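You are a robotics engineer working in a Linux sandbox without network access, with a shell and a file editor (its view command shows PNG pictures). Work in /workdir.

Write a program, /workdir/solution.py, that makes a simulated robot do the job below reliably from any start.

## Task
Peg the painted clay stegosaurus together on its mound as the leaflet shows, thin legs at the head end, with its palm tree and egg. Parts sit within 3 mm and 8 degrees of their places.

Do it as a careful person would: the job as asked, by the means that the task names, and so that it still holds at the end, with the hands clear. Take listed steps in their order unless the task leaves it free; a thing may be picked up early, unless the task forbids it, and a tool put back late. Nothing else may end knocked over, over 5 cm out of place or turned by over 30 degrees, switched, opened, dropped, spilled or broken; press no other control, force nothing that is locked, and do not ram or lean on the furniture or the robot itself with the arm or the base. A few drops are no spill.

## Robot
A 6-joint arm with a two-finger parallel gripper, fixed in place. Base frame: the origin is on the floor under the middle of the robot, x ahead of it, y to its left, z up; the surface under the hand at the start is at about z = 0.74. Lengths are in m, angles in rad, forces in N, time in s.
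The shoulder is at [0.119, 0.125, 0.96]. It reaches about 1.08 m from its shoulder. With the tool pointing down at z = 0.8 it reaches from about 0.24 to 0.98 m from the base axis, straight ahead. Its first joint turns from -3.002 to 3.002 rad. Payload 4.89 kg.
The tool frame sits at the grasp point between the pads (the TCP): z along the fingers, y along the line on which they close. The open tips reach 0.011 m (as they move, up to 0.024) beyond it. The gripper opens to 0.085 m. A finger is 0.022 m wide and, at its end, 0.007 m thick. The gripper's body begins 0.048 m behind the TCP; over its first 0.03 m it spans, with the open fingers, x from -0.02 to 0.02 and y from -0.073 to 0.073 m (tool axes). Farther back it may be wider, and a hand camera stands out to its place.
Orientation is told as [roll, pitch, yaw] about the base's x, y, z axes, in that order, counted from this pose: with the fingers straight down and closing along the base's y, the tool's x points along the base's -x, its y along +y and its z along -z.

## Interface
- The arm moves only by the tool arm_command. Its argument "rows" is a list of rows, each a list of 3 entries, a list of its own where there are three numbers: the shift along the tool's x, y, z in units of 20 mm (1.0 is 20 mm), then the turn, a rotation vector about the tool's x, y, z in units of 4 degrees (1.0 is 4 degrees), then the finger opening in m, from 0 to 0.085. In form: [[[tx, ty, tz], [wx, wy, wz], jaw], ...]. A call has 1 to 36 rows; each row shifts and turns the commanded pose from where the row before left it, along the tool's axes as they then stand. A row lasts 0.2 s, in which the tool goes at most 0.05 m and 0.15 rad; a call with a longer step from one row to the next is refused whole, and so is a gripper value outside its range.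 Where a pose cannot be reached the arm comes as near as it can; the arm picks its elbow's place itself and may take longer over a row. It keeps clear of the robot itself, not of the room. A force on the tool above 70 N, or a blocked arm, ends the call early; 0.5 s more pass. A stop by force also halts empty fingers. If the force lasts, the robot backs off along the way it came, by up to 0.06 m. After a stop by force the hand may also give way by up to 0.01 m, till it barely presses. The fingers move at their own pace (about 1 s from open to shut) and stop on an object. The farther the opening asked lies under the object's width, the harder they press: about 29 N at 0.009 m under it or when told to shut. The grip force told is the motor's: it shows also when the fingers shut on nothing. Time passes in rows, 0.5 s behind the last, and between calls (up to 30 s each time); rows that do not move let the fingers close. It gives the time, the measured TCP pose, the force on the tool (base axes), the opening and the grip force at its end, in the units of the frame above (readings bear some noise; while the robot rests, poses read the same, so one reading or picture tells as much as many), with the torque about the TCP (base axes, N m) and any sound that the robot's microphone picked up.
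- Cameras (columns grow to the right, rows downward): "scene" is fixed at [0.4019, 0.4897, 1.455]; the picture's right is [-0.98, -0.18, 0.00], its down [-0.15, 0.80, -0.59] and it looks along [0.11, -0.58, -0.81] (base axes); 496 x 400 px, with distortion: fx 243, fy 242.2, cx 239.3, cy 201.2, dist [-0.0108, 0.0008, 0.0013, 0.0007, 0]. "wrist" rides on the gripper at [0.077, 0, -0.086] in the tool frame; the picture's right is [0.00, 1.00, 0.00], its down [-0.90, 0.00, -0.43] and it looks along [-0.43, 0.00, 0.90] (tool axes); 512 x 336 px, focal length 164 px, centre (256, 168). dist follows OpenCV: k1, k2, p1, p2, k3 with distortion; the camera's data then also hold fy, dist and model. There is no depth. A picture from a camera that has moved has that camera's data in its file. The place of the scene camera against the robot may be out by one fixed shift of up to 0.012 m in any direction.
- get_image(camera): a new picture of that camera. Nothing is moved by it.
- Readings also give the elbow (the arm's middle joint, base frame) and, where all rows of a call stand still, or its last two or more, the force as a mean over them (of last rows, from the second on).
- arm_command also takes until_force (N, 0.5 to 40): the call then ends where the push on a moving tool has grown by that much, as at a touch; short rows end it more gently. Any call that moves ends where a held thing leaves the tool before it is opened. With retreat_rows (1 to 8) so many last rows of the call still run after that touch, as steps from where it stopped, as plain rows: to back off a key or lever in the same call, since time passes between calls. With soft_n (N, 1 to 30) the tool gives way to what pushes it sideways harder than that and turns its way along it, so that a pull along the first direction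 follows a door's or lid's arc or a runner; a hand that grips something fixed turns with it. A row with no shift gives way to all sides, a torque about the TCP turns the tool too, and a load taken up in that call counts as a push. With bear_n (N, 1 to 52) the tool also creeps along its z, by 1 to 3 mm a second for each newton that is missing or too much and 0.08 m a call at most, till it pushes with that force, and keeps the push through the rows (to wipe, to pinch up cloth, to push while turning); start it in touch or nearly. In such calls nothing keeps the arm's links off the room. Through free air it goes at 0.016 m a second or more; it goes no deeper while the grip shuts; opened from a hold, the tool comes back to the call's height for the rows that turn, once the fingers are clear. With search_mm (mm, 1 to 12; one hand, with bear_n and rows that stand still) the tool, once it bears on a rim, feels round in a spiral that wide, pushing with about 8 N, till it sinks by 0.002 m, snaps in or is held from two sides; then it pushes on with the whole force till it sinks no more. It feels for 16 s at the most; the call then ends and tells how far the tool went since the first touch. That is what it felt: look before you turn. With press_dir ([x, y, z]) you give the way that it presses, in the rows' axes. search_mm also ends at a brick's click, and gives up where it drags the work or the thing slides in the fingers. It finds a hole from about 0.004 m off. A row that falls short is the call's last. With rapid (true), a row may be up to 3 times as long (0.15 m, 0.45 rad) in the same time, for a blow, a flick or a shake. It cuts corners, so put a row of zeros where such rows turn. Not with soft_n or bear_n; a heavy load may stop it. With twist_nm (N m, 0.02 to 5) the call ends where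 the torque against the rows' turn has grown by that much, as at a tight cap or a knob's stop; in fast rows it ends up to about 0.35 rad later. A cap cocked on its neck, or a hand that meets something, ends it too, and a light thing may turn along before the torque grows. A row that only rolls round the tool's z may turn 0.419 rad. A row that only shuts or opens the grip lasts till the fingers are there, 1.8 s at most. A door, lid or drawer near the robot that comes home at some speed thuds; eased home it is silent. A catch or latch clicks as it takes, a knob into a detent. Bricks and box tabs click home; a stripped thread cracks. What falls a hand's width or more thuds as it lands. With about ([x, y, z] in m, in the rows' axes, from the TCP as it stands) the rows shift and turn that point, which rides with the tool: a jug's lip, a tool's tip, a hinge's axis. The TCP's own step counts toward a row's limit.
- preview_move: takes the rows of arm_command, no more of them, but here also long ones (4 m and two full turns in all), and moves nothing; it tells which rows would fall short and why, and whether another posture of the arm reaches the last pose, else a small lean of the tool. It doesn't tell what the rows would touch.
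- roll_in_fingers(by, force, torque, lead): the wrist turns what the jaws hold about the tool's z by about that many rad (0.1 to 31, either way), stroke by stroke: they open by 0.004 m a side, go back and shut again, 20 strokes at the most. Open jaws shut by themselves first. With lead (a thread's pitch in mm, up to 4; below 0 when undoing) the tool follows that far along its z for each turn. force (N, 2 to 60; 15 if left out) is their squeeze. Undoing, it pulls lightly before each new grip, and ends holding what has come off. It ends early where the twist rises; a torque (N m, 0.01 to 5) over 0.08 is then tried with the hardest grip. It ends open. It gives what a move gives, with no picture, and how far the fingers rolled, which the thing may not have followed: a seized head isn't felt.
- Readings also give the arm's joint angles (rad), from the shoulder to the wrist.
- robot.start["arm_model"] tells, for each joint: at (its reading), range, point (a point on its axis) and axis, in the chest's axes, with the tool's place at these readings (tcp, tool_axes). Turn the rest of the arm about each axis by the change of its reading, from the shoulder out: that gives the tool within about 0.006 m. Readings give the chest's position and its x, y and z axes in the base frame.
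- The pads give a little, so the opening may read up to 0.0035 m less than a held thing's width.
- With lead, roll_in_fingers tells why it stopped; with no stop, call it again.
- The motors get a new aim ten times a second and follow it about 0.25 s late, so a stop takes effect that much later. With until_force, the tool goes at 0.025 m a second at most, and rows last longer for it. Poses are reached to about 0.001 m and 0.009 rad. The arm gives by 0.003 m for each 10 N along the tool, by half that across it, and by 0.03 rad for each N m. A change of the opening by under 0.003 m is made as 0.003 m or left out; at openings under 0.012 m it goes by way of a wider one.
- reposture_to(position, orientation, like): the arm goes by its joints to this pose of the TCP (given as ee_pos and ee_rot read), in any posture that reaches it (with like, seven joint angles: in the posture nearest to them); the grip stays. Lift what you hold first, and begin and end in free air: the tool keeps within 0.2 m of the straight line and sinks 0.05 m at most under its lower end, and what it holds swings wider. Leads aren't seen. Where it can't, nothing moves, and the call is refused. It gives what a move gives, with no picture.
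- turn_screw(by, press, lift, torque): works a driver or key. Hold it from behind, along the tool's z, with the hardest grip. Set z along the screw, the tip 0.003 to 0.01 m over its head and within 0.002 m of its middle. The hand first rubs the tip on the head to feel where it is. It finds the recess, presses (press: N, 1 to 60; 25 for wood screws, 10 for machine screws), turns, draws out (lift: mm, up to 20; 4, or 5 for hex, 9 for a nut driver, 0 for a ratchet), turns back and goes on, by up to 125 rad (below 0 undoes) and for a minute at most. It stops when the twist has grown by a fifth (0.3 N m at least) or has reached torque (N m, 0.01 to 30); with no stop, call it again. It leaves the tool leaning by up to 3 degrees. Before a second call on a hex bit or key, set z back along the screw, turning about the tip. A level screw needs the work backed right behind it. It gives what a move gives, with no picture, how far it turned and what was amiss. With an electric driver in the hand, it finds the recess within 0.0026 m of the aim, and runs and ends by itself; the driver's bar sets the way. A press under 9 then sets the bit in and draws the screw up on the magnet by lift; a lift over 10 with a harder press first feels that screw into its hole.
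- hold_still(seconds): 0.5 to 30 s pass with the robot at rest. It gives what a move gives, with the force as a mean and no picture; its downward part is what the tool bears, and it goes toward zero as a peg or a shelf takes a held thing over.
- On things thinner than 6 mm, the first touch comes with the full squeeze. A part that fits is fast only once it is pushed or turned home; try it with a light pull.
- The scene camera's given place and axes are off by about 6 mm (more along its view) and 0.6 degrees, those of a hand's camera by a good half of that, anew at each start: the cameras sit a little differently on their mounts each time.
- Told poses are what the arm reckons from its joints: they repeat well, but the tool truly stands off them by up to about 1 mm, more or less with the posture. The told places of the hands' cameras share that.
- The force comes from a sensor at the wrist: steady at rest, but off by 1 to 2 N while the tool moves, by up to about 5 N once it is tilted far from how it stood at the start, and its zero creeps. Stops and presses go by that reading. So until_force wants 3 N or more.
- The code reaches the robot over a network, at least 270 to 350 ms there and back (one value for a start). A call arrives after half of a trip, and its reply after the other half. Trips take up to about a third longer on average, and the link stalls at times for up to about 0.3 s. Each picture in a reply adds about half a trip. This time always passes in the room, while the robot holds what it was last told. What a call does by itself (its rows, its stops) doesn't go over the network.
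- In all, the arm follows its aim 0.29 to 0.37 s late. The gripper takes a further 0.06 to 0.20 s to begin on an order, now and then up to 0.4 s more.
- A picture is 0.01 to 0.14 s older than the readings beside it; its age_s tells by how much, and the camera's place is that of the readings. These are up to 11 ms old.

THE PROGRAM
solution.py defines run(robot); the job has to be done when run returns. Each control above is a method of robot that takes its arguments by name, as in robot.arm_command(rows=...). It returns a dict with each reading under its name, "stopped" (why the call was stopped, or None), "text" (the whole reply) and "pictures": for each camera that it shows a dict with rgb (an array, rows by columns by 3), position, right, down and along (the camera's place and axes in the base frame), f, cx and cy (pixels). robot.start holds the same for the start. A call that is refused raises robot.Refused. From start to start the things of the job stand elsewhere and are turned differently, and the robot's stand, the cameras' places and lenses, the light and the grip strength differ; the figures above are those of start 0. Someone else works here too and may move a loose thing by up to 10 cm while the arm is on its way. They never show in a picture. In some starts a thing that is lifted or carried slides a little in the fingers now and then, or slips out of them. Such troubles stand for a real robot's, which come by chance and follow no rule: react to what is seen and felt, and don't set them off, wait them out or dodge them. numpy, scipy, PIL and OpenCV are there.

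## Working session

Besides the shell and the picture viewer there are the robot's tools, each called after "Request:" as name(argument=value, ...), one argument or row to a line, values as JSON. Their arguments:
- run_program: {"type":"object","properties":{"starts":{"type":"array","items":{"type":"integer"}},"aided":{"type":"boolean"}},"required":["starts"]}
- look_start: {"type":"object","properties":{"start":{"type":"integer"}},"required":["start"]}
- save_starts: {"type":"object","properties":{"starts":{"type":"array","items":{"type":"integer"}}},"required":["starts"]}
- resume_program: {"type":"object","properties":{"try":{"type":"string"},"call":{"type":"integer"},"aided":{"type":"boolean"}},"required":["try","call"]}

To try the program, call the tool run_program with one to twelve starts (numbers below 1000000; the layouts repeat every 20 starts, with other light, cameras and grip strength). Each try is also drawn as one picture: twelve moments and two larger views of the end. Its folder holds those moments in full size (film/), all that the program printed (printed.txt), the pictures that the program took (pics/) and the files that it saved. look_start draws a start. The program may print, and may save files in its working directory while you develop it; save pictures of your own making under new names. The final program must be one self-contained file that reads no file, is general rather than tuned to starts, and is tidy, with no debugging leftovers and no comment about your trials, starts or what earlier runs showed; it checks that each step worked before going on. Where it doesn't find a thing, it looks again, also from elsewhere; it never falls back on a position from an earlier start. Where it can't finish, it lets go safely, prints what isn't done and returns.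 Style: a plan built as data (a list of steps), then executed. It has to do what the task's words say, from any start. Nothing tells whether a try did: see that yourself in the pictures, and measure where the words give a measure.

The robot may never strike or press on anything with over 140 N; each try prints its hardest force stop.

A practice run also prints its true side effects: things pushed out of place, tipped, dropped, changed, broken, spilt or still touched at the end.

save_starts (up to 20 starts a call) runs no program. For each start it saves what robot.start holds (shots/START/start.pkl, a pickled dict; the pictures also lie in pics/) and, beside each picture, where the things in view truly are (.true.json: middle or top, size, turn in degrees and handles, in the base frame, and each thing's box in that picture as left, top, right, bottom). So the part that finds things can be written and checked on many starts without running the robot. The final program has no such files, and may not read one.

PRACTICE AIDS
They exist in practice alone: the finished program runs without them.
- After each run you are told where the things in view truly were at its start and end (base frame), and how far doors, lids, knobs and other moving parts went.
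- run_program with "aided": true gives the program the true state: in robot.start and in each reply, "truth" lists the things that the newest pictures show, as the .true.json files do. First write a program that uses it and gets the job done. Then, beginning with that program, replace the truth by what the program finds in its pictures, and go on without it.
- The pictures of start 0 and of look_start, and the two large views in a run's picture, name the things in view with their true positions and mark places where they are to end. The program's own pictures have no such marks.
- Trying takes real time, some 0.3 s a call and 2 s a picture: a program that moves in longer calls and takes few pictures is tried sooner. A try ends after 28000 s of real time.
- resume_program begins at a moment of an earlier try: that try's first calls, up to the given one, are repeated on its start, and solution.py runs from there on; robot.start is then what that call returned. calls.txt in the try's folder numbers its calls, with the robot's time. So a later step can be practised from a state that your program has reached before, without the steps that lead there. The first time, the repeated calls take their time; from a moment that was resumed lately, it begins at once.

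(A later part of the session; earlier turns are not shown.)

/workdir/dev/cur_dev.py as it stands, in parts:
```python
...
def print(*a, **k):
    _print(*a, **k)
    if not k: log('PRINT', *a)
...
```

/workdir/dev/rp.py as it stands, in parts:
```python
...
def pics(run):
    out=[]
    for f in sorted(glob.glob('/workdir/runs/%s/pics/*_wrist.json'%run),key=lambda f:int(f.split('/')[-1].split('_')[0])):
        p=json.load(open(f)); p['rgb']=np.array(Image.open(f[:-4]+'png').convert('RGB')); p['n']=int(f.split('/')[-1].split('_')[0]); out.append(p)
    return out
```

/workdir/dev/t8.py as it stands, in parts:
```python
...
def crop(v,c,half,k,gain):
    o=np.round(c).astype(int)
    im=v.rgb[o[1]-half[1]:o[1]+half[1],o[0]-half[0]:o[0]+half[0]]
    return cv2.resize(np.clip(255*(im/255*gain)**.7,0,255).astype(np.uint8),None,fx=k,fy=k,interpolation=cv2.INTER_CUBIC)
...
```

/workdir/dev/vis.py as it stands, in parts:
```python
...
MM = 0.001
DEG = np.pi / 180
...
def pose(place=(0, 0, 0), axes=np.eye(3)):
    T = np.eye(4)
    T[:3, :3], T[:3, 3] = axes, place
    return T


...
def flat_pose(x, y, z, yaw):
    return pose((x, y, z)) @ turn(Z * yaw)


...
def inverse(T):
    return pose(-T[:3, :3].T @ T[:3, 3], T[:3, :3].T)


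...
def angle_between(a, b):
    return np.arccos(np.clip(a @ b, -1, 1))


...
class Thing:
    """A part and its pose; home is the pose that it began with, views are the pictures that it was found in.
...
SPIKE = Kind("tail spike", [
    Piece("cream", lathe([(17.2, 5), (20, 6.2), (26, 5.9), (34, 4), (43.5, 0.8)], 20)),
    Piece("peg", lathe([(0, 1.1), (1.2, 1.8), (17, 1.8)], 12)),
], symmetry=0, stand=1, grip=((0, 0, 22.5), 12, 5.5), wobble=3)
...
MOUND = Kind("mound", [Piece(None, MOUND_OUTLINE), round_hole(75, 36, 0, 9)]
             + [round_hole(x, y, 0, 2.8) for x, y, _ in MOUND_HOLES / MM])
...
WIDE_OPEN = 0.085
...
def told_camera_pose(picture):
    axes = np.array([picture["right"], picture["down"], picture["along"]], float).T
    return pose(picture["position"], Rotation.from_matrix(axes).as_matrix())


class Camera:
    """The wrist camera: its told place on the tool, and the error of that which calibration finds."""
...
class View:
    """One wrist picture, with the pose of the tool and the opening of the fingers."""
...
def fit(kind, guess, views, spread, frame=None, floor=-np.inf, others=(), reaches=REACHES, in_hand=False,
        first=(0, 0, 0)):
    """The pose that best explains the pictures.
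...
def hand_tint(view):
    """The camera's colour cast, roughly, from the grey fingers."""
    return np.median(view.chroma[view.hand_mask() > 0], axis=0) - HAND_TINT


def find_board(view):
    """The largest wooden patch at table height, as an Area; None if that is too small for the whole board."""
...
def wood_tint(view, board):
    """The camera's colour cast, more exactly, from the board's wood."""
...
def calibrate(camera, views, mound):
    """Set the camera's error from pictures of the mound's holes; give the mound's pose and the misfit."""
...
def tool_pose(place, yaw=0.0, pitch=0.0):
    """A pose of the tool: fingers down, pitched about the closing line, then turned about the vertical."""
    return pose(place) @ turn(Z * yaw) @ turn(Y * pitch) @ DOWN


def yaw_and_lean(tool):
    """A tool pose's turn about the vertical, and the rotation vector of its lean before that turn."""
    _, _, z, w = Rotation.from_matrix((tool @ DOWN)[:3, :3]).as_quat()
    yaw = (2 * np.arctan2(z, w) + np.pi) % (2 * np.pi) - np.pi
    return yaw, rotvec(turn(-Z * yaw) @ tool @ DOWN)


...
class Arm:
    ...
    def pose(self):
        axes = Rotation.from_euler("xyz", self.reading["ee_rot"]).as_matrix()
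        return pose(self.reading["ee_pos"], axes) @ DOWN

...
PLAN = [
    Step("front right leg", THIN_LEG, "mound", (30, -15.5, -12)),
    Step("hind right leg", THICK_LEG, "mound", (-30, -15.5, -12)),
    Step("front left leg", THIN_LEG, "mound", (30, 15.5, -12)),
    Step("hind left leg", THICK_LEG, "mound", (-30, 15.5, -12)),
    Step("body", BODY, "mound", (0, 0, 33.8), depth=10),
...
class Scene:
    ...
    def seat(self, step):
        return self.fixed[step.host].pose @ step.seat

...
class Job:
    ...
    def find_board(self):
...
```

Request:
run_program(
  starts=[400,401,402,403,404,405,406,407,408,409,410,411],
)

```text
start 400: the program ran to its end; ended at 653 s after 321 calls; force stops 0; side effects: none; picture: runs/039_start400/film.png
truly, at the start (base frame, m): thin green leg middle [0.578, 0.225, 0.782], turned -90.0 degrees; thin green leg middle [0.578, 0.125, 0.782], turned -90.0 degrees; thick green leg middle [0.578, 0.075, 0.782], turned -90.0 degrees; thick green leg middle [0.578, 0.175, 0.782], turned -90.0 degrees; green dinosaur body middle [0.773, 0.365, 0.78], turned -90.0 degrees; green dinosaur head middle [0.588, 0.378, 0.765], turned -90.0 degrees; green dinosaur tail middle [0.678, 0.363, 0.764], turned -90.0 degrees; yellow back plate middle [0.583, -0.065, 0.771], turned -90.0 degrees; orange back plate middle [0.583, -0.185, 0.774], turned -90.0 degrees; red back plate middle [0.643, -0.065, 0.778], turned -90.0 degrees; orange back plate middle [0.583, -0.125, 0.774], turned -90.0 degrees; yellow back plate middle [0.643, -0.125, 0.771], turned -90.0 degrees; cream tail spike middle [0.643, -0.185, 0.774], turned -90.0 degrees; cream tail spike middle [0.578, -0.005, 0.774], turned -90.0 degrees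; brown palm trunk middle [0.728, -0.065, 0.814], turned -90.0 degrees; green palm crown middle [0.793, -0.13, 0.765], turned -90.0 degrees
truly, at the end (base frame, m): thin green leg middle [0.722, 0.15, 0.788], turned -90.0 degrees; thick green leg middle [0.722, 0.09, 0.788], turned -90.0 degrees; green dinosaur body middle [0.737, 0.121, 0.834], turned -90.0 degrees; green dinosaur head middle [0.737, 0.217, 0.821], turned -90.0 degrees; green dinosaur tail middle [0.737, 0.011, 0.82], turned -90.0 degrees; yellow back plate middle [0.737, 0.173, 0.86], turned -91.0 degrees; orange back plate middle [0.737, 0.094, 0.869], turned -90.0 degrees; red back plate middle [0.737, 0.121, 0.875], turned -90.0 degrees; orange back plate middle [0.737, 0.148, 0.869], turned -90.0 degrees; yellow back plate middle [0.737, 0.069, 0.86], turned -90.0 degrees; cream tail spike middle [0.737, -0.029, 0.831], turned -91.0 degrees; cream tail spike middle [0.737, -0.001, 0.832], turned -90.0 degrees; brown palm trunk middle [0.781, 0.038, 0.82], turned -90.0 degrees; green palm crown middle [0.78, 0.038, 0.885], turned -89.0 degrees; blue clay egg middle [0.702, 0.195, 0.778], turned -90.0 degrees; brown clay mound middle [0.738, 0.12, 0.762], turned -90.0 degrees
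The stegosaurus is complete.

start 401: the program ran to its end; ended at 714 s after 323 calls; force stops 0; side effects: none; picture: runs/039_start401/film.png
truly, at the start (base frame, m): thin green leg middle [0.578, 0.225, 0.782], turned -90.0 degrees; thin green leg middle [0.578, 0.125, 0.782], turned -90.0 degrees; thick green leg middle [0.578, 0.075, 0.782], turned -90.0 degrees; thick green leg middle [0.578, 0.175, 0.782], turned -90.0 degrees; green dinosaur body middle [0.773, 0.365, 0.78], turned -90.0 degrees; green dinosaur head middle [0.588, 0.378, 0.765], turned -90.0 degrees; green dinosaur tail middle [0.678, 0.363, 0.764], turned -90.0 degrees; yellow back plate middle [0.583, -0.065, 0.771], turned -90.0 degrees; orange back plate middle [0.583, -0.185, 0.774], turned -90.0 degrees; red back plate middle [0.643, -0.065, 0.778], turned -90.0 degrees; orange back plate middle [0.583, -0.125, 0.774], turned -90.0 degrees; yellow back plate middle [0.643, -0.125, 0.771], turned -90.0 degrees; brown palm trunk middle [0.728, -0.065, 0.814], turned -90.0 degrees; green palm crown middle [0.793, -0.13, 0.765], turned -90.0 degrees; blue clay egg middle [0.728, -0.185, 0.772], turned -90.0 degrees
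truly, at the end (base frame, m): thin green leg middle [0.723, 0.151, 0.788], turned -90.0 degrees; thick green leg middle [0.722, 0.091, 0.788], turned -90.0 degrees; green dinosaur body middle [0.738, 0.121, 0.834], turned -90.0 degrees; green dinosaur head middle [0.739, 0.217, 0.821], turned -90.0 degrees; green dinosaur tail middle [0.738, 0.011, 0.82], turned -90.0 degrees; yellow back plate middle [0.738, 0.173, 0.86], turned -88.0 degrees; orange back plate middle [0.739, 0.095, 0.869], turned -89.0 degrees; red back plate middle [0.739, 0.122, 0.875], turned -88.0 degrees; orange back plate middle [0.738, 0.149, 0.869], turned -89.0 degrees; yellow back plate middle [0.738, 0.07, 0.86], turned -88.0 degrees; cream tail spike middle [0.738, -0.028, 0.831], turned -89.0 degrees; cream tail spike middle [0.738, 0.0, 0.832], turned -89.0 degrees; brown palm trunk middle [0.781, 0.039, 0.82], turned -90.0 degrees; green palm crown middle [0.78, 0.039, 0.885], turned -91.0 degrees; blue clay egg middle [0.702, 0.196, 0.778], turned -90.0 degrees; brown clay mound middle [0.738, 0.12, 0.762], turned -90.0 degrees
head: the head was not where it had been seen
tail: the tail slipped out
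The stegosaurus is complete.

start 402: the program ran to its end; ended at 651 s after 308 calls; force stops 0; side effects: none; picture: runs/039_start402/film.png
truly, at the start (base frame, m): thin green leg middle [0.578, 0.225, 0.782], turned -90.0 degrees; thin green leg middle [0.578, 0.125, 0.782], turned -90.0 degrees; thick green leg middle [0.578, 0.075, 0.782], turned -90.0 degrees; thick green leg middle [0.578, 0.175, 0.782], turned -90.0 degrees; green dinosaur body middle [0.773, 0.365, 0.78], turned -90.0 degrees; green dinosaur head middle [0.588, 0.378, 0.765], turned -90.0 degrees; green dinosaur tail middle [0.678, 0.363, 0.764], turned -90.0 degrees; yellow back plate middle [0.583, -0.065, 0.771], turned -90.0 degrees; orange back plate middle [0.583, -0.185, 0.774], turned -90.0 degrees; red back plate middle [0.643, -0.065, 0.778], turned -90.0 degrees; orange back plate middle [0.583, -0.125, 0.774], turned -90.0 degrees; yellow back plate middle [0.643, -0.125, 0.771], turned -90.0 degrees; cream tail spike middle [0.643, -0.185, 0.774], turned -90.0 degrees; cream tail spike middle [0.578, -0.005, 0.774], turned -90.0 degrees; brown palm trunk middle [0.728, -0.065, 0.814], turned -90.0 degrees; green palm crown middle [0.793, -0.13, 0.765], turned -90.0 degrees
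truly, at the end (base frame, m): thin green leg middle [0.723, 0.15, 0.788], turned -90.0 degrees; thick green leg middle [0.723, 0.09, 0.788], turned -90.0 degrees; green dinosaur body middle [0.739, 0.121, 0.834], turned -90.0 degrees; green dinosaur head middle [0.739, 0.217, 0.821], turned -91.0 degrees; green dinosaur tail middle [0.739, 0.011, 0.82], turned -90.0 degrees; yellow back plate middle [0.739, 0.173, 0.86], turned -88.0 degrees; orange back plate middle [0.739, 0.094, 0.869], turned -91.0 degrees; red back plate middle [0.739, 0.121, 0.875], turned -89.0 degrees; orange back plate middle [0.739, 0.148, 0.869], turned -89.0 degrees; yellow back plate middle [0.739, 0.069, 0.86], turned -89.0 degrees; cream tail spike middle [0.739, -0.029, 0.831], turned -92.0 degrees; cream tail spike middle [0.738, -0.001, 0.832], turned -86.0 degrees; brown palm trunk middle [0.781, 0.038, 0.82], turned -90.0 degrees; green palm crown middle [0.78, 0.038, 0.885], turned -90.0 degrees; blue clay egg middle [0.702, 0.195, 0.778], turned -90.0 degrees; brown clay mound middle [0.738, 0.12, 0.762], turned -90.0 degrees
The stegosaurus is complete.

start 403: the program ran to its end; ended at 645 s after 310 calls; force stops 0; side effects: none; picture: runs/039_start403/film.png
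truly, at the start (base frame, m): thin green leg middle [0.578, 0.225, 0.782], turned -90.0 degrees; thin green leg middle [0.578, 0.125, 0.782], turned -90.0 degrees; thick green leg middle [0.578, 0.075, 0.782], turned -90.0 degrees; thick green leg middle [0.578, 0.175, 0.782], turned -90.0 degrees; green dinosaur body middle [0.773, 0.365, 0.78], turned -90.0 degrees; green dinosaur head middle [0.588, 0.378, 0.765], turned -90.0 degrees; green dinosaur tail middle [0.678, 0.363, 0.764], turned -90.0 degrees; yellow back plate middle [0.583, -0.065, 0.771], turned -90.0 degrees; orange back plate middle [0.583, -0.185, 0.774], turned -90.0 degrees; red back plate middle [0.643, -0.065, 0.778], turned -90.0 degrees; orange back plate middle [0.583, -0.125, 0.774], turned -90.0 degrees; yellow back plate middle [0.643, -0.125, 0.771], turned -90.0 degrees; cream tail spike middle [0.643, -0.185, 0.774], turned -90.0 degrees; cream tail spike middle [0.578, -0.005, 0.774], turned -90.0 degrees; brown palm trunk middle [0.728, -0.065, 0.814], turned -90.0 degrees; green palm crown middle [0.793, -0.13, 0.765], turned -90.0 degrees
truly, at the end (base frame, m): thin green leg middle [0.722, 0.151, 0.788], turned -90.0 degrees; thick green leg middle [0.722, 0.091, 0.788], turned -90.0 degrees; green dinosaur body middle [0.738, 0.121, 0.834], turned -90.0 degrees; green dinosaur head middle [0.738, 0.217, 0.821], turned -90.0 degrees; green dinosaur tail middle [0.737, 0.011, 0.82], turned -90.0 degrees; yellow back plate middle [0.738, 0.174, 0.86], turned -90.0 degrees; orange back plate middle [0.738, 0.094, 0.869], turned -90.0 degrees; red back plate middle [0.738, 0.122, 0.875], turned -89.0 degrees; orange back plate middle [0.738, 0.149, 0.869], turned -90.0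 degrees; yellow back plate middle [0.737, 0.069, 0.86], turned -90.0 degrees; cream tail spike middle [0.736, -0.029, 0.831], turned -90.0 degrees; cream tail spike middle [0.738, 0.0, 0.832], turned -90.0 degrees; brown palm trunk middle [0.781, 0.038, 0.82], turned -90.0 degrees; green palm crown middle [0.781, 0.038, 0.885], turned -90.0 degrees; blue clay egg middle [0.702, 0.196, 0.778], turned -90.0 degrees; brown clay mound middle [0.738, 0.12, 0.762], turned -90.0 degrees
The stegosaurus is complete.

start 404: the program ran to its end; ended at 708 s after 322 calls; force stops 0; side effects: none; picture: runs/039_start404/film.png
truly, at the start (base frame, m): thin green leg middle [0.578, 0.225, 0.782], turned -90.0 degrees; thin green leg middle [0.578, 0.125, 0.782], turned -90.0 degrees; thick green leg middle [0.578, 0.075, 0.782], turned -90.0 degrees; thick green leg middle [0.578, 0.175, 0.782], turned -90.0 degrees; green dinosaur body middle [0.773, 0.365, 0.78], turned -90.0 degrees; green dinosaur head middle [0.588, 0.378, 0.765], turned -90.0 degrees; green dinosaur tail middle [0.678, 0.363, 0.764], turned -90.0 degrees; yellow back plate middle [0.583, -0.065, 0.771], turned -90.0 degrees; orange back plate middle [0.583, -0.185, 0.774], turned -90.0 degrees; red back plate middle [0.643, -0.065, 0.778], turned -90.0 degrees; orange back plate middle [0.583, -0.125, 0.774], turned -90.0 degrees; yellow back plate middle [0.643, -0.125, 0.771], turned -90.0 degrees; brown palm trunk middle [0.728, -0.065, 0.814], turned -90.0 degrees; green palm crown middle [0.793, -0.13, 0.765], turned -90.0 degrees; blue clay egg middle [0.728, -0.185, 0.772], turned -90.0 degrees; figure parts board middle [0.688, 0.12, 0.753], turned -90.0 degrees
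truly, at the end (base frame, m): thin green leg middle [0.723, 0.15, 0.788], turned -91.0 degrees; thick green leg middle [0.722, 0.09, 0.788], turned -90.0 degrees; green dinosaur body middle [0.738, 0.121, 0.834], turned -90.0 degrees; green dinosaur head middle [0.739, 0.217, 0.821], turned -90.0 degrees; green dinosaur tail middle [0.737, 0.011, 0.82], turned -90.0 degrees; yellow back plate middle [0.738, 0.173, 0.86], turned -90.0 degrees; orange back plate middle [0.738, 0.094, 0.869], turned -93.0 degrees; red back plate middle [0.738, 0.121, 0.875], turned -90.0 degrees; orange back plate middle [0.738, 0.148, 0.869], turned -90.0 degrees; yellow back plate middle [0.738, 0.069, 0.86], turned -91.0 degrees; cream tail spike middle [0.737, -0.029, 0.831], turned -90.0 degrees; cream tail spike middle [0.737, -0.001, 0.832], turned -90.0 degrees; brown palm trunk middle [0.781, 0.038, 0.82], turned -90.0 degrees; green palm crown middle [0.781, 0.038, 0.885], turned -90.0 degrees; blue clay egg middle [0.702, 0.195, 0.778], turned -89.0 degrees; brown clay mound middle [0.738, 0.12, 0.762], turned -90.0 degrees
tail: the tail was not where it had been seen
The stegosaurus is complete.

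start 405: the program ran to its end; ended at 653 s after 309 calls; force stops 0; side effects: none; picture: runs/039_start405/film.png
truly, at the start (base frame, m): thin green leg middle [0.578, 0.225, 0.782], turned -90.0 degrees; thin green leg middle [0.578, 0.125, 0.782], turned -90.0 degrees; thick green leg middle [0.578, 0.075, 0.782], turned -90.0 degrees; thick green leg middle [0.578, 0.175, 0.782], turned -90.0 degrees; green dinosaur body middle [0.773, 0.365, 0.78], turned -90.0 degrees; green dinosaur head middle [0.588, 0.378, 0.765], turned -90.0 degrees; green dinosaur tail middle [0.678, 0.363, 0.764], turned -90.0 degrees; yellow back plate middle [0.583, -0.065, 0.771], turned -90.0 degrees; orange back plate middle [0.583, -0.185, 0.774], turned -90.0 degrees; red back plate middle [0.643, -0.065, 0.778], turned -90.0 degrees; orange back plate middle [0.583, -0.125, 0.774], turned -90.0 degrees; yellow back plate middle [0.643, -0.125, 0.771], turned -90.0 degrees; cream tail spike middle [0.643, -0.185, 0.774], turned -90.0 degrees; cream tail spike middle [0.578, -0.005, 0.774], turned -90.0 degrees; brown palm trunk middle [0.728, -0.065, 0.814], turned -90.0 degrees; green palm crown middle [0.793, -0.13, 0.765], turned -90.0 degrees
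truly, at the end (base frame, m): thin green leg middle [0.723, 0.151, 0.788], turned -90.0 degrees; thick green leg middle [0.723, 0.091, 0.788], turned -90.0 degrees; green dinosaur body middle [0.738, 0.121, 0.834], turned -90.0 degrees; green dinosaur head middle [0.738, 0.217, 0.821], turned -90.0 degrees; green dinosaur tail middle [0.738, 0.011, 0.82], turned -90.0 degrees; yellow back plate middle [0.738, 0.174, 0.86], turned -90.0 degrees; orange back plate middle [0.738, 0.094, 0.869], turned -88.0 degrees; red back plate middle [0.738, 0.121, 0.875], turned -89.0 degrees; orange back plate middle [0.738, 0.148, 0.869], turned -88.0 degrees; yellow back plate middle [0.738, 0.07, 0.86], turned -89.0 degrees; cream tail spike middle [0.738, -0.028, 0.831], turned -91.0 degrees; cream tail spike middle [0.737, 0.0, 0.832], turned -91.0 degrees; brown palm trunk middle [0.781, 0.038, 0.82], turned -90.0 degrees; green palm crown middle [0.781, 0.038, 0.885], turned -90.0 degrees; blue clay egg middle [0.702, 0.195, 0.778], turned -90.0 degrees; brown clay mound middle [0.738, 0.12, 0.762], turned -90.0 degrees
The stegosaurus is complete.

start 406: the program ran to its end; ended at 615 s after 301 calls; force stops 0; side effects: none; picture: runs/039_start406/film.png
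truly, at the start (base frame, m): thin green leg middle [0.578, 0.225, 0.782], turned -90.0 degrees; thin green leg middle [0.578, 0.125, 0.782], turned -90.0 degrees; thick green leg middle [0.578, 0.075, 0.782], turned -90.0 degrees; thick green leg middle [0.578, 0.175, 0.782], turned -90.0 degrees; green dinosaur body middle [0.773, 0.365, 0.78], turned -90.0 degrees; green dinosaur head middle [0.588, 0.378, 0.765], turned -90.0 degrees; green dinosaur tail middle [0.678, 0.363, 0.764], turned -90.0 degrees; yellow back plate middle [0.583, -0.065, 0.771], turned -90.0 degrees; orange back plate middle [0.583, -0.185, 0.774], turned -90.0 degrees; red back plate middle [0.643, -0.065, 0.778], turned -90.0 degrees; orange back plate middle [0.583, -0.125, 0.774], turned -90.0 degrees; yellow back plate middle [0.643, -0.125, 0.771], turned -90.0 degrees; cream tail spike middle [0.643, -0.185, 0.774], turned -90.0 degrees; cream tail spike middle [0.578, -0.005, 0.774], turned -90.0 degrees; brown palm trunk middle [0.728, -0.065, 0.814], turned -90.0 degrees; green palm crown middle [0.793, -0.13, 0.765], turned -90.0 degrees
truly, at the end (base frame, m): thin green leg middle [0.723, 0.15, 0.788], turned -90.0 degrees; thick green leg middle [0.723, 0.09, 0.788], turned -90.0 degrees; green dinosaur body middle [0.738, 0.121, 0.834], turned -90.0 degrees; green dinosaur head middle [0.738, 0.217, 0.821], turned -90.0 degrees; green dinosaur tail middle [0.739, 0.011, 0.82], turned -90.0 degrees; yellow back plate middle [0.738, 0.173, 0.86], turned -92.0 degrees; orange back plate middle [0.739, 0.094, 0.869], turned -89.0 degrees; red back plate middle [0.739, 0.121, 0.875], turned -90.0 degrees; orange back plate middle [0.738, 0.148, 0.869], turned -90.0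 degrees; yellow back plate middle [0.739, 0.069, 0.86], turned -90.0 degrees; cream tail spike middle [0.739, -0.029, 0.831], turned -94.0 degrees; cream tail spike middle [0.739, -0.001, 0.832], turned -91.0 degrees; brown palm trunk middle [0.781, 0.038, 0.82], turned -90.0 degrees; green palm crown middle [0.781, 0.038, 0.885], turned -90.0 degrees; blue clay egg middle [0.702, 0.195, 0.778], turned -87.0 degrees; brown clay mound middle [0.738, 0.12, 0.762], turned -90.0 degrees
The stegosaurus is complete.

start 407: the program ran to its end; ended at 632 s after 311 calls; force stops 0; side effects: none; picture: runs/039_start407/film.png
truly, at the start (base frame, m): thin green leg middle [0.578, 0.225, 0.782], turned -90.0 degrees; thin green leg middle [0.578, 0.125, 0.782], turned -90.0 degrees; thick green leg middle [0.578, 0.075, 0.782], turned -90.0 degrees; thick green leg middle [0.578, 0.175, 0.782], turned -90.0 degrees; green dinosaur body middle [0.773, 0.365, 0.78], turned -90.0 degrees; green dinosaur head middle [0.588, 0.378, 0.765], turned -90.0 degrees; green dinosaur tail middle [0.678, 0.363, 0.764], turned -90.0 degrees; yellow back plate middle [0.583, -0.065, 0.771], turned -90.0 degrees; orange back plate middle [0.583, -0.185, 0.774], turned -90.0 degrees; red back plate middle [0.643, -0.065, 0.778], turned -90.0 degrees; orange back plate middle [0.583, -0.125, 0.774], turned -90.0 degrees; yellow back plate middle [0.643, -0.125, 0.771], turned -90.0 degrees; cream tail spike middle [0.578, -0.005, 0.774], turned -90.0 degrees; brown palm trunk middle [0.728, -0.065, 0.814], turned -90.0 degrees; green palm crown middle [0.793, -0.13, 0.765], turned -90.0 degrees; blue clay egg middle [0.728, -0.185, 0.772], turned -90.0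 degrees
truly, at the end (base frame, m): thin green leg middle [0.723, 0.151, 0.788], turned -90.0 degrees; thick green leg middle [0.723, 0.091, 0.788], turned -79.0 degrees; green dinosaur body middle [0.738, 0.121, 0.834], turned -90.0 degrees; green dinosaur head middle [0.739, 0.217, 0.821], turned -90.0 degrees; green dinosaur tail middle [0.739, 0.011, 0.819], turned -90.0 degrees; yellow back plate middle [0.738, 0.174, 0.86], turned -91.0 degrees; orange back plate middle [0.739, 0.094, 0.869], turned -90.0 degrees; red back plate middle [0.739, 0.121, 0.875], turned -90.0 degrees; orange back plate middle [0.738, 0.148, 0.869], turned -91.0 degrees; yellow back plate middle [0.738, 0.069, 0.86], turned -93.0 degrees; cream tail spike middle [0.74, -0.028, 0.831], turned -92.0 degrees; cream tail spike middle [0.739, 0.0, 0.832], turned -93.0 degrees; brown palm trunk middle [0.781, 0.038, 0.82], turned -90.0 degrees; green palm crown middle [0.781, 0.038, 0.885], turned -90.0 degrees; blue clay egg middle [0.702, 0.196, 0.778], turned -91.0 degrees; brown clay mound middle [0.738, 0.12, 0.762], turned -90.0 degrees
The stegosaurus is complete.

start 408: the program ran to its end; ended at 655 s after 312 calls; force stops 0; side effects: none; picture: runs/039_start408/film.png
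truly, at the start (base frame, m): thin green leg middle [0.578, 0.225, 0.782], turned -90.0 degrees; thin green leg middle [0.578, 0.125, 0.782], turned -90.0 degrees; thick green leg middle [0.578, 0.075, 0.782], turned -90.0 degrees; thick green leg middle [0.578, 0.175, 0.782], turned -90.0 degrees; green dinosaur body middle [0.773, 0.365, 0.78], turned -90.0 degrees; green dinosaur head middle [0.588, 0.378, 0.765], turned -90.0 degrees; green dinosaur tail middle [0.678, 0.363, 0.764], turned -90.0 degrees; yellow back plate middle [0.583, -0.065, 0.771], turned -90.0 degrees; orange back plate middle [0.583, -0.185, 0.774], turned -90.0 degrees; red back plate middle [0.643, -0.065, 0.778], turned -90.0 degrees; orange back plate middle [0.583, -0.125, 0.774], turned -90.0 degrees; yellow back plate middle [0.643, -0.125, 0.771], turned -90.0 degrees; cream tail spike middle [0.643, -0.185, 0.774], turned -90.0 degrees; cream tail spike middle [0.578, -0.005, 0.774], turned -90.0 degrees; brown palm trunk middle [0.728, -0.065, 0.814], turned -90.0 degrees; green palm crown middle [0.793, -0.13, 0.765], turned -90.0 degrees
truly, at the end (base frame, m): thin green leg middle [0.722, 0.15, 0.788], turned -90.0 degrees; thick green leg middle [0.722, 0.09, 0.788], turned -90.0 degrees; green dinosaur body middle [0.737, 0.12, 0.834], turned -90.0 degrees; green dinosaur head middle [0.737, 0.215, 0.821], turned -90.0 degrees; green dinosaur tail middle [0.738, 0.01, 0.82], turned -90.0 degrees; yellow back plate middle [0.737, 0.171, 0.86], turned -88.0 degrees; orange back plate middle [0.737, 0.092, 0.869], turned -88.0 degrees; red back plate middle [0.737, 0.12, 0.875], turned -87.0 degrees; orange back plate middle [0.737, 0.146, 0.869], turned -88.0 degrees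; yellow back plate middle [0.737, 0.067, 0.86], turned -87.0 degrees; cream tail spike middle [0.738, -0.03, 0.831], turned -90.0 degrees; cream tail spike middle [0.738, -0.002, 0.832], turned -90.0 degrees; brown palm trunk middle [0.781, 0.038, 0.82], turned -90.0 degrees; green palm crown middle [0.78, 0.038, 0.885], turned -90.0 degrees; blue clay egg middle [0.702, 0.195, 0.778], turned -90.0 degrees; brown clay mound middle [0.738, 0.12, 0.762], turned -90.0 degrees
tail: the tail was not where it had been seen
The stegosaurus is complete.

start 409: the program ran to its end; ended at 748 s after 345 calls; force stops 0; side effects: none; picture: runs/039_start409/film.png
truly, at the start (base frame, m): thin green leg middle [0.578, 0.225, 0.782], turned -90.0 degrees; thin green leg middle [0.578, 0.125, 0.782], turned -90.0 degrees; thick green leg middle [0.578, 0.075, 0.782], turned -90.0 degrees; thick green leg middle [0.578, 0.175, 0.782], turned -90.0 degrees; green dinosaur body middle [0.773, 0.365, 0.78], turned -90.0 degrees; green dinosaur head middle [0.588, 0.378, 0.765], turned -90.0 degrees; green dinosaur tail middle [0.678, 0.363, 0.764], turned -90.0 degrees; yellow back plate middle [0.583, -0.065, 0.771], turned -90.0 degrees; orange back plate middle [0.583, -0.185, 0.774], turned -90.0 degrees; red back plate middle [0.643, -0.065, 0.778], turned -90.0 degrees; orange back plate middle [0.583, -0.125, 0.774], turned -90.0 degrees; yellow back plate middle [0.643, -0.125, 0.771], turned -90.0 degrees; cream tail spike middle [0.643, -0.185, 0.774], turned -90.0 degrees; cream tail spike middle [0.578, -0.005, 0.774], turned -90.0 degrees; brown palm trunk middle [0.728, -0.065, 0.814], turned -90.0 degrees; green palm crown middle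 [0.793, -0.13, 0.765], turned -90.0 degrees
truly, at the end (base frame, m): thin green leg middle [0.723, 0.151, 0.788], turned -90.0 degrees; thick green leg middle [0.723, 0.091, 0.788], turned -90.0 degrees; green dinosaur body middle [0.739, 0.121, 0.834], turned -90.0 degrees; green dinosaur head middle [0.739, 0.217, 0.821], turned -90.0 degrees; green dinosaur tail middle [0.738, 0.011, 0.82], turned -90.0 degrees; yellow back plate middle [0.739, 0.174, 0.86], turned -89.0 degrees; orange back plate middle [0.739, 0.095, 0.869], turned -90.0 degrees; red back plate middle [0.739, 0.121, 0.875], turned -90.0 degrees; orange back plate middle [0.739, 0.148, 0.869], turned -89.0 degrees; yellow back plate middle [0.739, 0.069, 0.86], turned -90.0 degrees; cream tail spike middle [0.737, -0.029, 0.831], turned -90.0 degrees; cream tail spike middle [0.738, 0.0, 0.832], turned -89.0 degrees; brown palm trunk middle [0.781, 0.038, 0.82], turned -97.0 degrees; green palm crown middle [0.78, 0.038, 0.885], turned -90.0 degrees; blue clay egg middle [0.702, 0.195, 0.778], turned -90.0 degrees; brown clay mound middle [0.738, 0.12, 0.762], turned -90.0 degrees
tail: the tail slipped out
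The stegosaurus is complete.

start 410: the program ran to its end; ended at 729 s after 342 calls; force stops 0; side effects: none; picture: runs/039_start410/film.png
truly, at the start (base frame, m): thin green leg middle [0.578, 0.225, 0.782], turned -90.0 degrees; thin green leg middle [0.578, 0.125, 0.782], turned -90.0 degrees; thick green leg middle [0.578, 0.075, 0.782], turned -90.0 degrees; thick green leg middle [0.578, 0.175, 0.782], turned -90.0 degrees; green dinosaur body middle [0.773, 0.365, 0.78], turned -90.0 degrees; green dinosaur head middle [0.588, 0.378, 0.765], turned -90.0 degrees; green dinosaur tail middle [0.678, 0.363, 0.764], turned -90.0 degrees; orange back plate middle [0.583, -0.185, 0.774], turned -90.0 degrees; red back plate middle [0.643, -0.065, 0.778], turned -90.0 degrees; orange back plate middle [0.583, -0.125, 0.774], turned -90.0 degrees; yellow back plate middle [0.643, -0.125, 0.771], turned -90.0 degrees; cream tail spike middle [0.578, -0.005, 0.774], turned -90.0 degrees; brown palm trunk middle [0.728, -0.065, 0.814], turned -90.0 degrees; green palm crown middle [0.793, -0.13, 0.765], turned -90.0 degrees; blue clay egg middle [0.728, -0.185, 0.772], turned -90.0 degrees
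truly, at the end (base frame, m): thin green leg middle [0.723, 0.151, 0.788], turned -91.0 degrees; thick green leg middle [0.723, 0.091, 0.788], turned -90.0 degrees; green dinosaur body middle [0.739, 0.121, 0.834], turned -90.0 degrees; green dinosaur head middle [0.739, 0.217, 0.821], turned -90.0 degrees; green dinosaur tail middle [0.739, 0.011, 0.82], turned -90.0 degrees; yellow back plate middle [0.739, 0.174, 0.86], turned -89.0 degrees; orange back plate middle [0.739, 0.095, 0.869], turned -90.0 degrees; red back plate middle [0.739, 0.122, 0.875], turned -90.0 degrees; orange back plate middle [0.739, 0.149, 0.869], turned -90.0 degrees; yellow back plate middle [0.739, 0.07, 0.86], turned -90.0 degrees; cream tail spike middle [0.74, -0.028, 0.831], turned -90.0 degrees; cream tail spike middle [0.739, 0.0, 0.832], turned -92.0 degrees; brown palm trunk middle [0.781, 0.039, 0.82], turned -90.0 degrees; green palm crown middle [0.78, 0.038, 0.885], turned -90.0 degrees; blue clay egg middle [0.702, 0.196, 0.778], turned -90.0 degrees; brown clay mound middle [0.738, 0.12, 0.762], turned -90.0 degrees
head: the head slipped out
The stegosaurus is complete.

start 411: the program ran to its end; ended at 617 s after 301 calls; force stops 0; side effects: none; picture: runs/039_start411/film.png
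truly, at the start (base frame, m): thin green leg middle [0.578, 0.225, 0.782], turned -90.0 degrees; thin green leg middle [0.578, 0.125, 0.782], turned -90.0 degrees; thick green leg middle [0.578, 0.075, 0.782], turned -90.0 degrees; thick green leg middle [0.578, 0.175, 0.782], turned -90.0 degrees; green dinosaur body middle [0.773, 0.365, 0.78], turned -90.0 degrees; green dinosaur head middle [0.588, 0.378, 0.765], turned -90.0 degrees; green dinosaur tail middle [0.678, 0.363, 0.764], turned -90.0 degrees; yellow back plate middle [0.583, -0.065, 0.771], turned -90.0 degrees; orange back plate middle [0.583, -0.185, 0.774], turned -90.0 degrees; red back plate middle [0.643, -0.065, 0.778], turned -90.0 degrees; orange back plate middle [0.583, -0.125, 0.774], turned -90.0 degrees; yellow back plate middle [0.643, -0.125, 0.771], turned -90.0 degrees; cream tail spike middle [0.643, -0.185, 0.774], turned -90.0 degrees; cream tail spike middle [0.578, -0.005, 0.774], turned -90.0 degrees; brown palm trunk middle [0.728, -0.065, 0.814], turned -90.0 degrees; green palm crown middle [0.793, -0.13, 0.765], turned -90.0 degrees
truly, at the end (base frame, m): thin green leg middle [0.722, 0.151, 0.788], turned -90.0 degrees; thick green leg middle [0.722, 0.091, 0.788], turned -89.0 degrees; green dinosaur body middle [0.738, 0.121, 0.834], turned -90.0 degrees; green dinosaur head middle [0.738, 0.218, 0.821], turned -90.0 degrees; green dinosaur tail middle [0.738, 0.011, 0.82], turned -90.0 degrees; yellow back plate middle [0.738, 0.173, 0.86], turned -91.0 degrees; orange back plate middle [0.739, 0.094, 0.869], turned -90.0 degrees; red back plate middle [0.738, 0.121, 0.875], turned -90.0 degrees; orange back plate middle [0.738, 0.148, 0.869], turned -90.0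 degrees; yellow back plate middle [0.739, 0.069, 0.86], turned -90.0 degrees; cream tail spike middle [0.739, -0.028, 0.831], turned -91.0 degrees; cream tail spike middle [0.738, 0.0, 0.832], turned -94.0 degrees; brown palm trunk middle [0.781, 0.038, 0.82], turned -90.0 degrees; green palm crown middle [0.781, 0.038, 0.885], turned -89.0 degrees; blue clay egg middle [0.702, 0.196, 0.778], turned -98.0 degrees; brown clay mound middle [0.738, 0.12, 0.762], turned -90.0 degrees
The stegosaurus is complete.
```

```bash
cd /workdir && cp solution.py dev/final_039.py && ls runs/039_start401 runs/039_start401/film
```

```text
runs/039_start401:
calls.txt
film
film.png
pics
printed.txt
solution.py

runs/039_start401/film:
00_0s.png
01_32s.png
02_71s.png
03_107s.png
04_135s.png
05_173s.png
06_219s.png
07_276s.png
08_353s.png
09_470s.png
10_580s.png
11_714s.png
```

View /workdir/runs/039_start401/film.png

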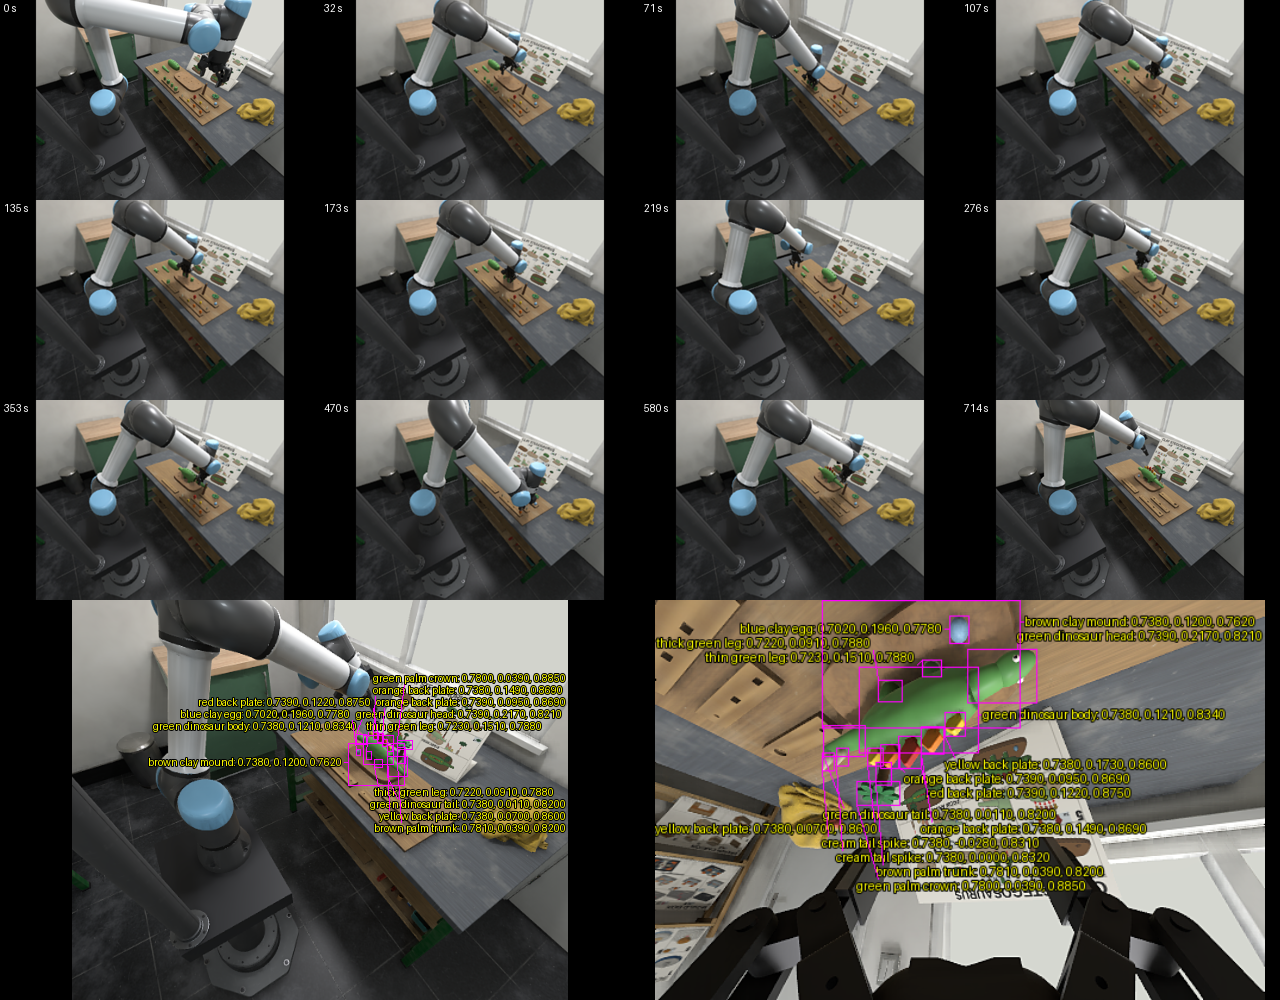

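```bash
cd /workdir && ls runs/039_start400/pics | tail -8 && cat dev/rp.py && python - <<'E'
import glob
from PIL import Image, ImageDraw
tiles=[]
for s in range(400,412):
    fs=sorted(glob.glob(f'runs/039_start{s}/pics/*wrist.png'))
    tiles.append((s,fs))
    print(s,len(fs),fs[-1].split('/')[-1])
W,H=512,250
M=Image.new('RGB',(3*W,4*H))
for i,(s,fs) in enumerate(tiles):
    im=Image.open(fs[-2]).convert('RGB').crop((76,0,436,176)).resize((W,H),Image.LANCZOS).rotate(180)
    ImageDraw.Draw(im).text((4,4),str(s),fill=(255,255,0))
    M.paste(im,((i%3)*W,(i//3)*H))
M.save('v/end039.png')
E
```

```text
359_wrist.json
359_wrist.png
361_wrist.json
361_wrist.png
363_wrist.json
363_wrist.png
365_wrist.json
365_wrist.png
# replay helpers for runs without shots.pkl
import json,glob,numpy as np
from PIL import Image
from vis import *
np.set_printoptions(precision=2,suppress=True,linewidth=200)
def pics(run):
    out=[]
    for f in sorted(glob.glob('/workdir/runs/%s/pics/*_wrist.json'%run),key=lambda f:int(f.split('/')[-1].split('_')[0])):
        p=json.load(open(f)); p['rgb']=np.array(Image.open(f[:-4]+'png').convert('RGB')); p['n']=int(f.split('/')[-1].split('_')[0]); out.append(p)
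    return out
400 90 365_wrist.png
401 96 367_wrist.png
402 85 352_wrist.png
403 86 354_wrist.png
404 94 366_wrist.png
405 87 353_wrist.png
406 86 343_wrist.png
407 84 353_wrist.png
408 91 354_wrist.png
409 101 390_wrist.png
410 99 388_wrist.png
411 86 342_wrist.png
```

View /workdir/v/end039.png

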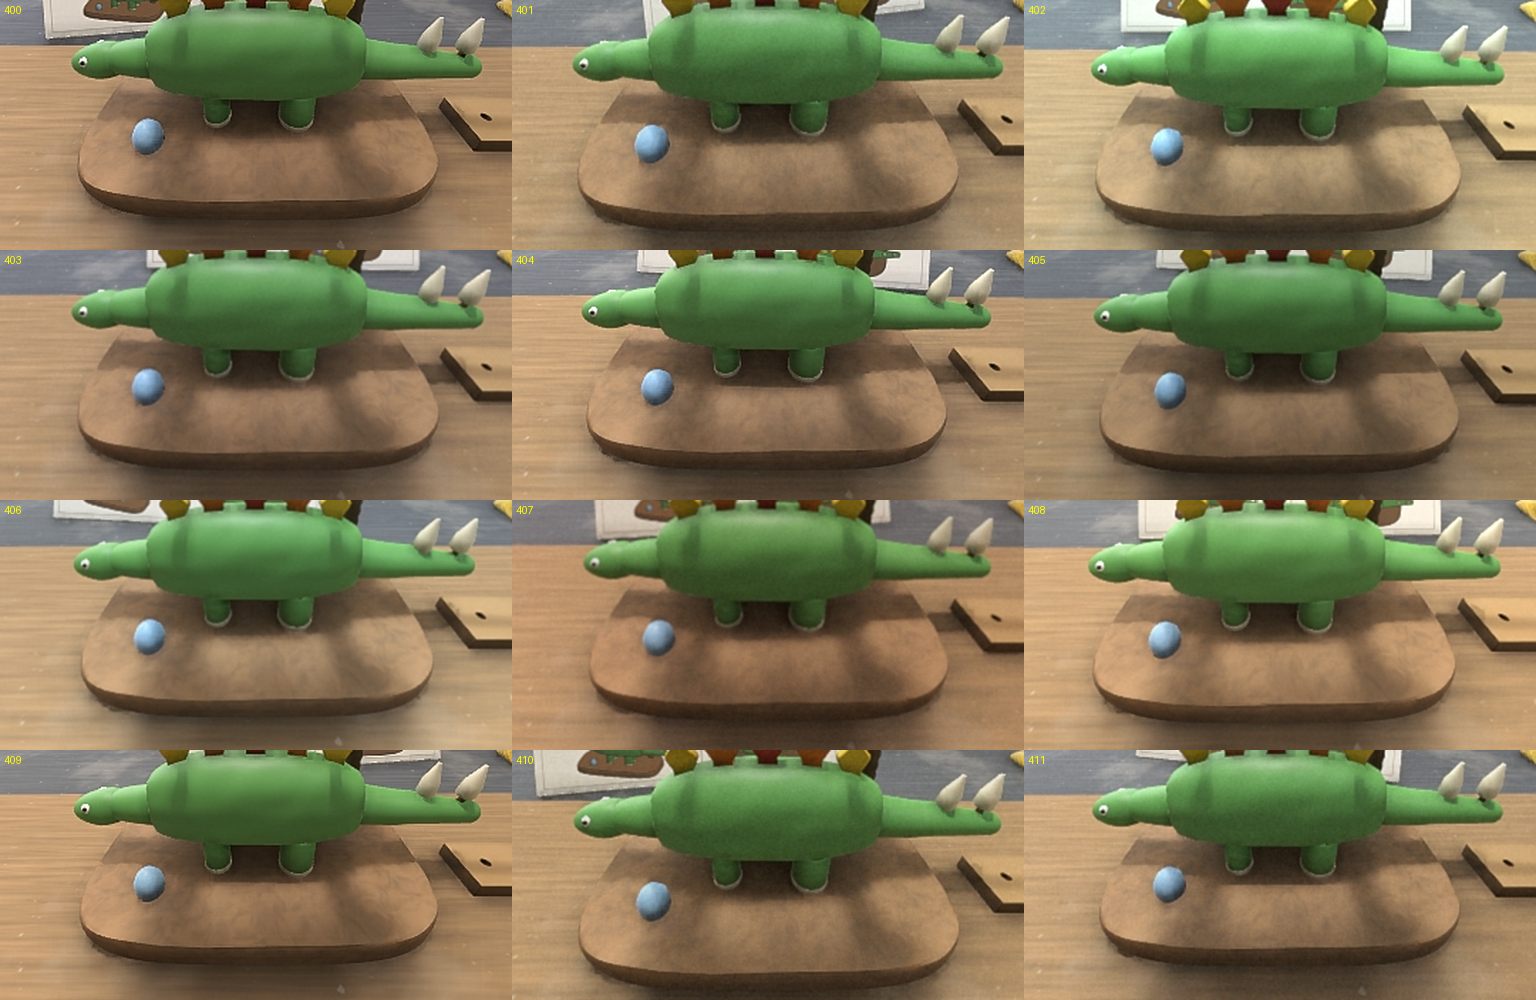

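```bash
cd /workdir/dev && cat > t42.py <<'E'
# tilts of the finished model, from the pictures of unaided runs
import sys,glob
from rp import *
for run in sorted(sum([[d.split('/')[-1] for d in glob.glob('/workdir/runs/%s*'%a)] for a in sys.argv[1:]],[])):
    P=pics(run)
    P=P[1:] if P[0]['n']==0 else P
    # the overview is taken with the tool at a known pose
    told=told_camera_pose(P[0]); 
    mount=inverse(tool_pose((0,0,0)))@pose((0,0,0),told[:3,:3]); mount[:3,3]=(.077,0,-.086)
    cam=Camera(mount)
    v=View(P[0],cam,WIDE_OPEN); cam.tint=hand_tint(v); b=find_board(v); cam.tint=wood_tint(v,b)
    V=[View(p,cam,WIDE_OPEN) for p in P[1:12]]
    T,e=calibrate(cam,V,flat_pose(.738,.12,.772,np.pi/2))
    fixed={'mound':Thing(MOUND,T)}
    for s in PLAN: fixed[s.name]=Thing(s.kind,fixed[s.host].home@s.seat@s.sag)
    # the three inspection views: the last ones that look from the side without a yaw of 35 degrees
    E=[View(p,cam,WIDE_OPEN) for p in P[-7:]]
    E=[w for w in E if abs(np.linalg.norm(yaw_and_lean(w.tool)[1])/DEG-35)<2][-3:]
    o='%s cal %.2f v%d'%(run[-3:],e,len(E)); worst=0; ax={}
    for s in PLAN[4:]:
        p=fixed[s.name]; others=[q for q in fixed.values() if q is not p and q.kind is not MOUND]
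        spike=s.kind is SPIKE
        T0=pose(p.pose[:3,3]+Z*(-1.5*MM if spike else 0)) if spike else p.pose
        sp=(1.5,1.5,2,8,8,.01) if spike else (1.5,1.5,1.5,4,4,3 if s.kind.symmetry else .01)
        r=fit(s.kind,T0,E,sp,frame=T0@pose(Z*8*MM) if spike else None,others=others); p.pose=r.pose
        t=angle_between(r.pose[:3,2],Z)/DEG
        if spike: o+=' | %s %.1f (to tail %.1f)'%(s.name[:5],t,angle_between(r.pose[:3,2],fixed['tail'].pose[:3,2])/DEG)
        elif 'plate' in s.name: worst=max(worst,t)
        else: o+=' %s %.1f'%(s.name.split()[-1],t)
    print(o,'| plates<=%.1f'%worst)
E
python t42.py 039
```

```text
400 cal 0.08 v3 body 0.4 head 4.9 tail 4.5 | inner 3.1 (to tail 4.5) | outer 3.4 (to tail 5.4) egg 5.2 trunk 0.4 crown 1.7 | plates<=2.3
401 cal 0.07 v3 body 0.5 head 5.4 tail 4.7 | inner 2.7 (to tail 4.4) | outer 4.9 (to tail 5.2) egg 4.5 trunk 1.4 crown 1.1 | plates<=2.6
402 cal 0.08 v3 body 0.8 head 5.7 tail 7.9 | inner 4.8 (to tail 7.9) | outer 4.1 (to tail 8.3) egg 3.8 trunk 0.3 crown 1.5 | plates<=5.5
403 cal 0.09 v3 body 0.3 head 5.7 tail 5.5 | inner 5.8 (to tail 7.6) | outer 6.2 (to tail 6.2) egg 5.0 trunk 1.1 crown 0.5 | plates<=2.8
404 cal 0.07 v3 body 0.4 head 5.5 tail 4.8 | inner 3.2 (to tail 5.2) | outer 3.0 (to tail 5.2) egg 5.4 trunk 0.2 crown 1.2 | plates<=5.6
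405 cal 0.07 v3 body 0.8 head 5.7 tail 6.0 | inner 3.7 (to tail 4.7) | outer 4.5 (to tail 6.5) egg 3.3 trunk 0.1 crown 1.4 | plates<=3.6
406 cal 0.06 v3 body 0.8 head 5.5 tail 4.5 | inner 5.8 (to tail 4.4) | outer 4.5 (to tail 4.9) egg 5.3 trunk 1.1 crown 0.7 | plates<=10.5
407 cal 0.06 v3 body 0.9 head 4.8 tail 5.5 | inner 5.0 (to tail 8.2) | outer 5.6 (to tail 8.3) egg 5.0 trunk 1.1 crown 0.6 | plates<=9.4
408 cal 0.06 v3 body 0.8 head 5.2 tail 5.2 | inner 3.6 (to tail 5.7) | outer 4.8 (to tail 6.4) egg 2.7 trunk 1.2 crown 0.4 | plates<=1.7
409 cal 0.06 v3 body 0.5 head 5.8 tail 5.3 | inner 2.6 (to tail 4.9) | outer 6.4 (to tail 4.7) egg 4.0 trunk 1.3 crown 1.4 | plates<=5.1
410 cal 0.06 v3 body 0.9 head 6.0 tail 5.6 | inner 5.5 (to tail 3.4) | outer 3.9 (to tail 6.8) egg 2.1 trunk 1.0 crown 0.7 | plates<=9.4
411 cal 0.07 v3 body 0.4 head 4.9 tail 3.1 | inner 3.0 (to tail 2.3) | outer 3.3 (to tail 1.6) egg 3.3 trunk 0.6 crown 0.1 | plates<=6.1
```

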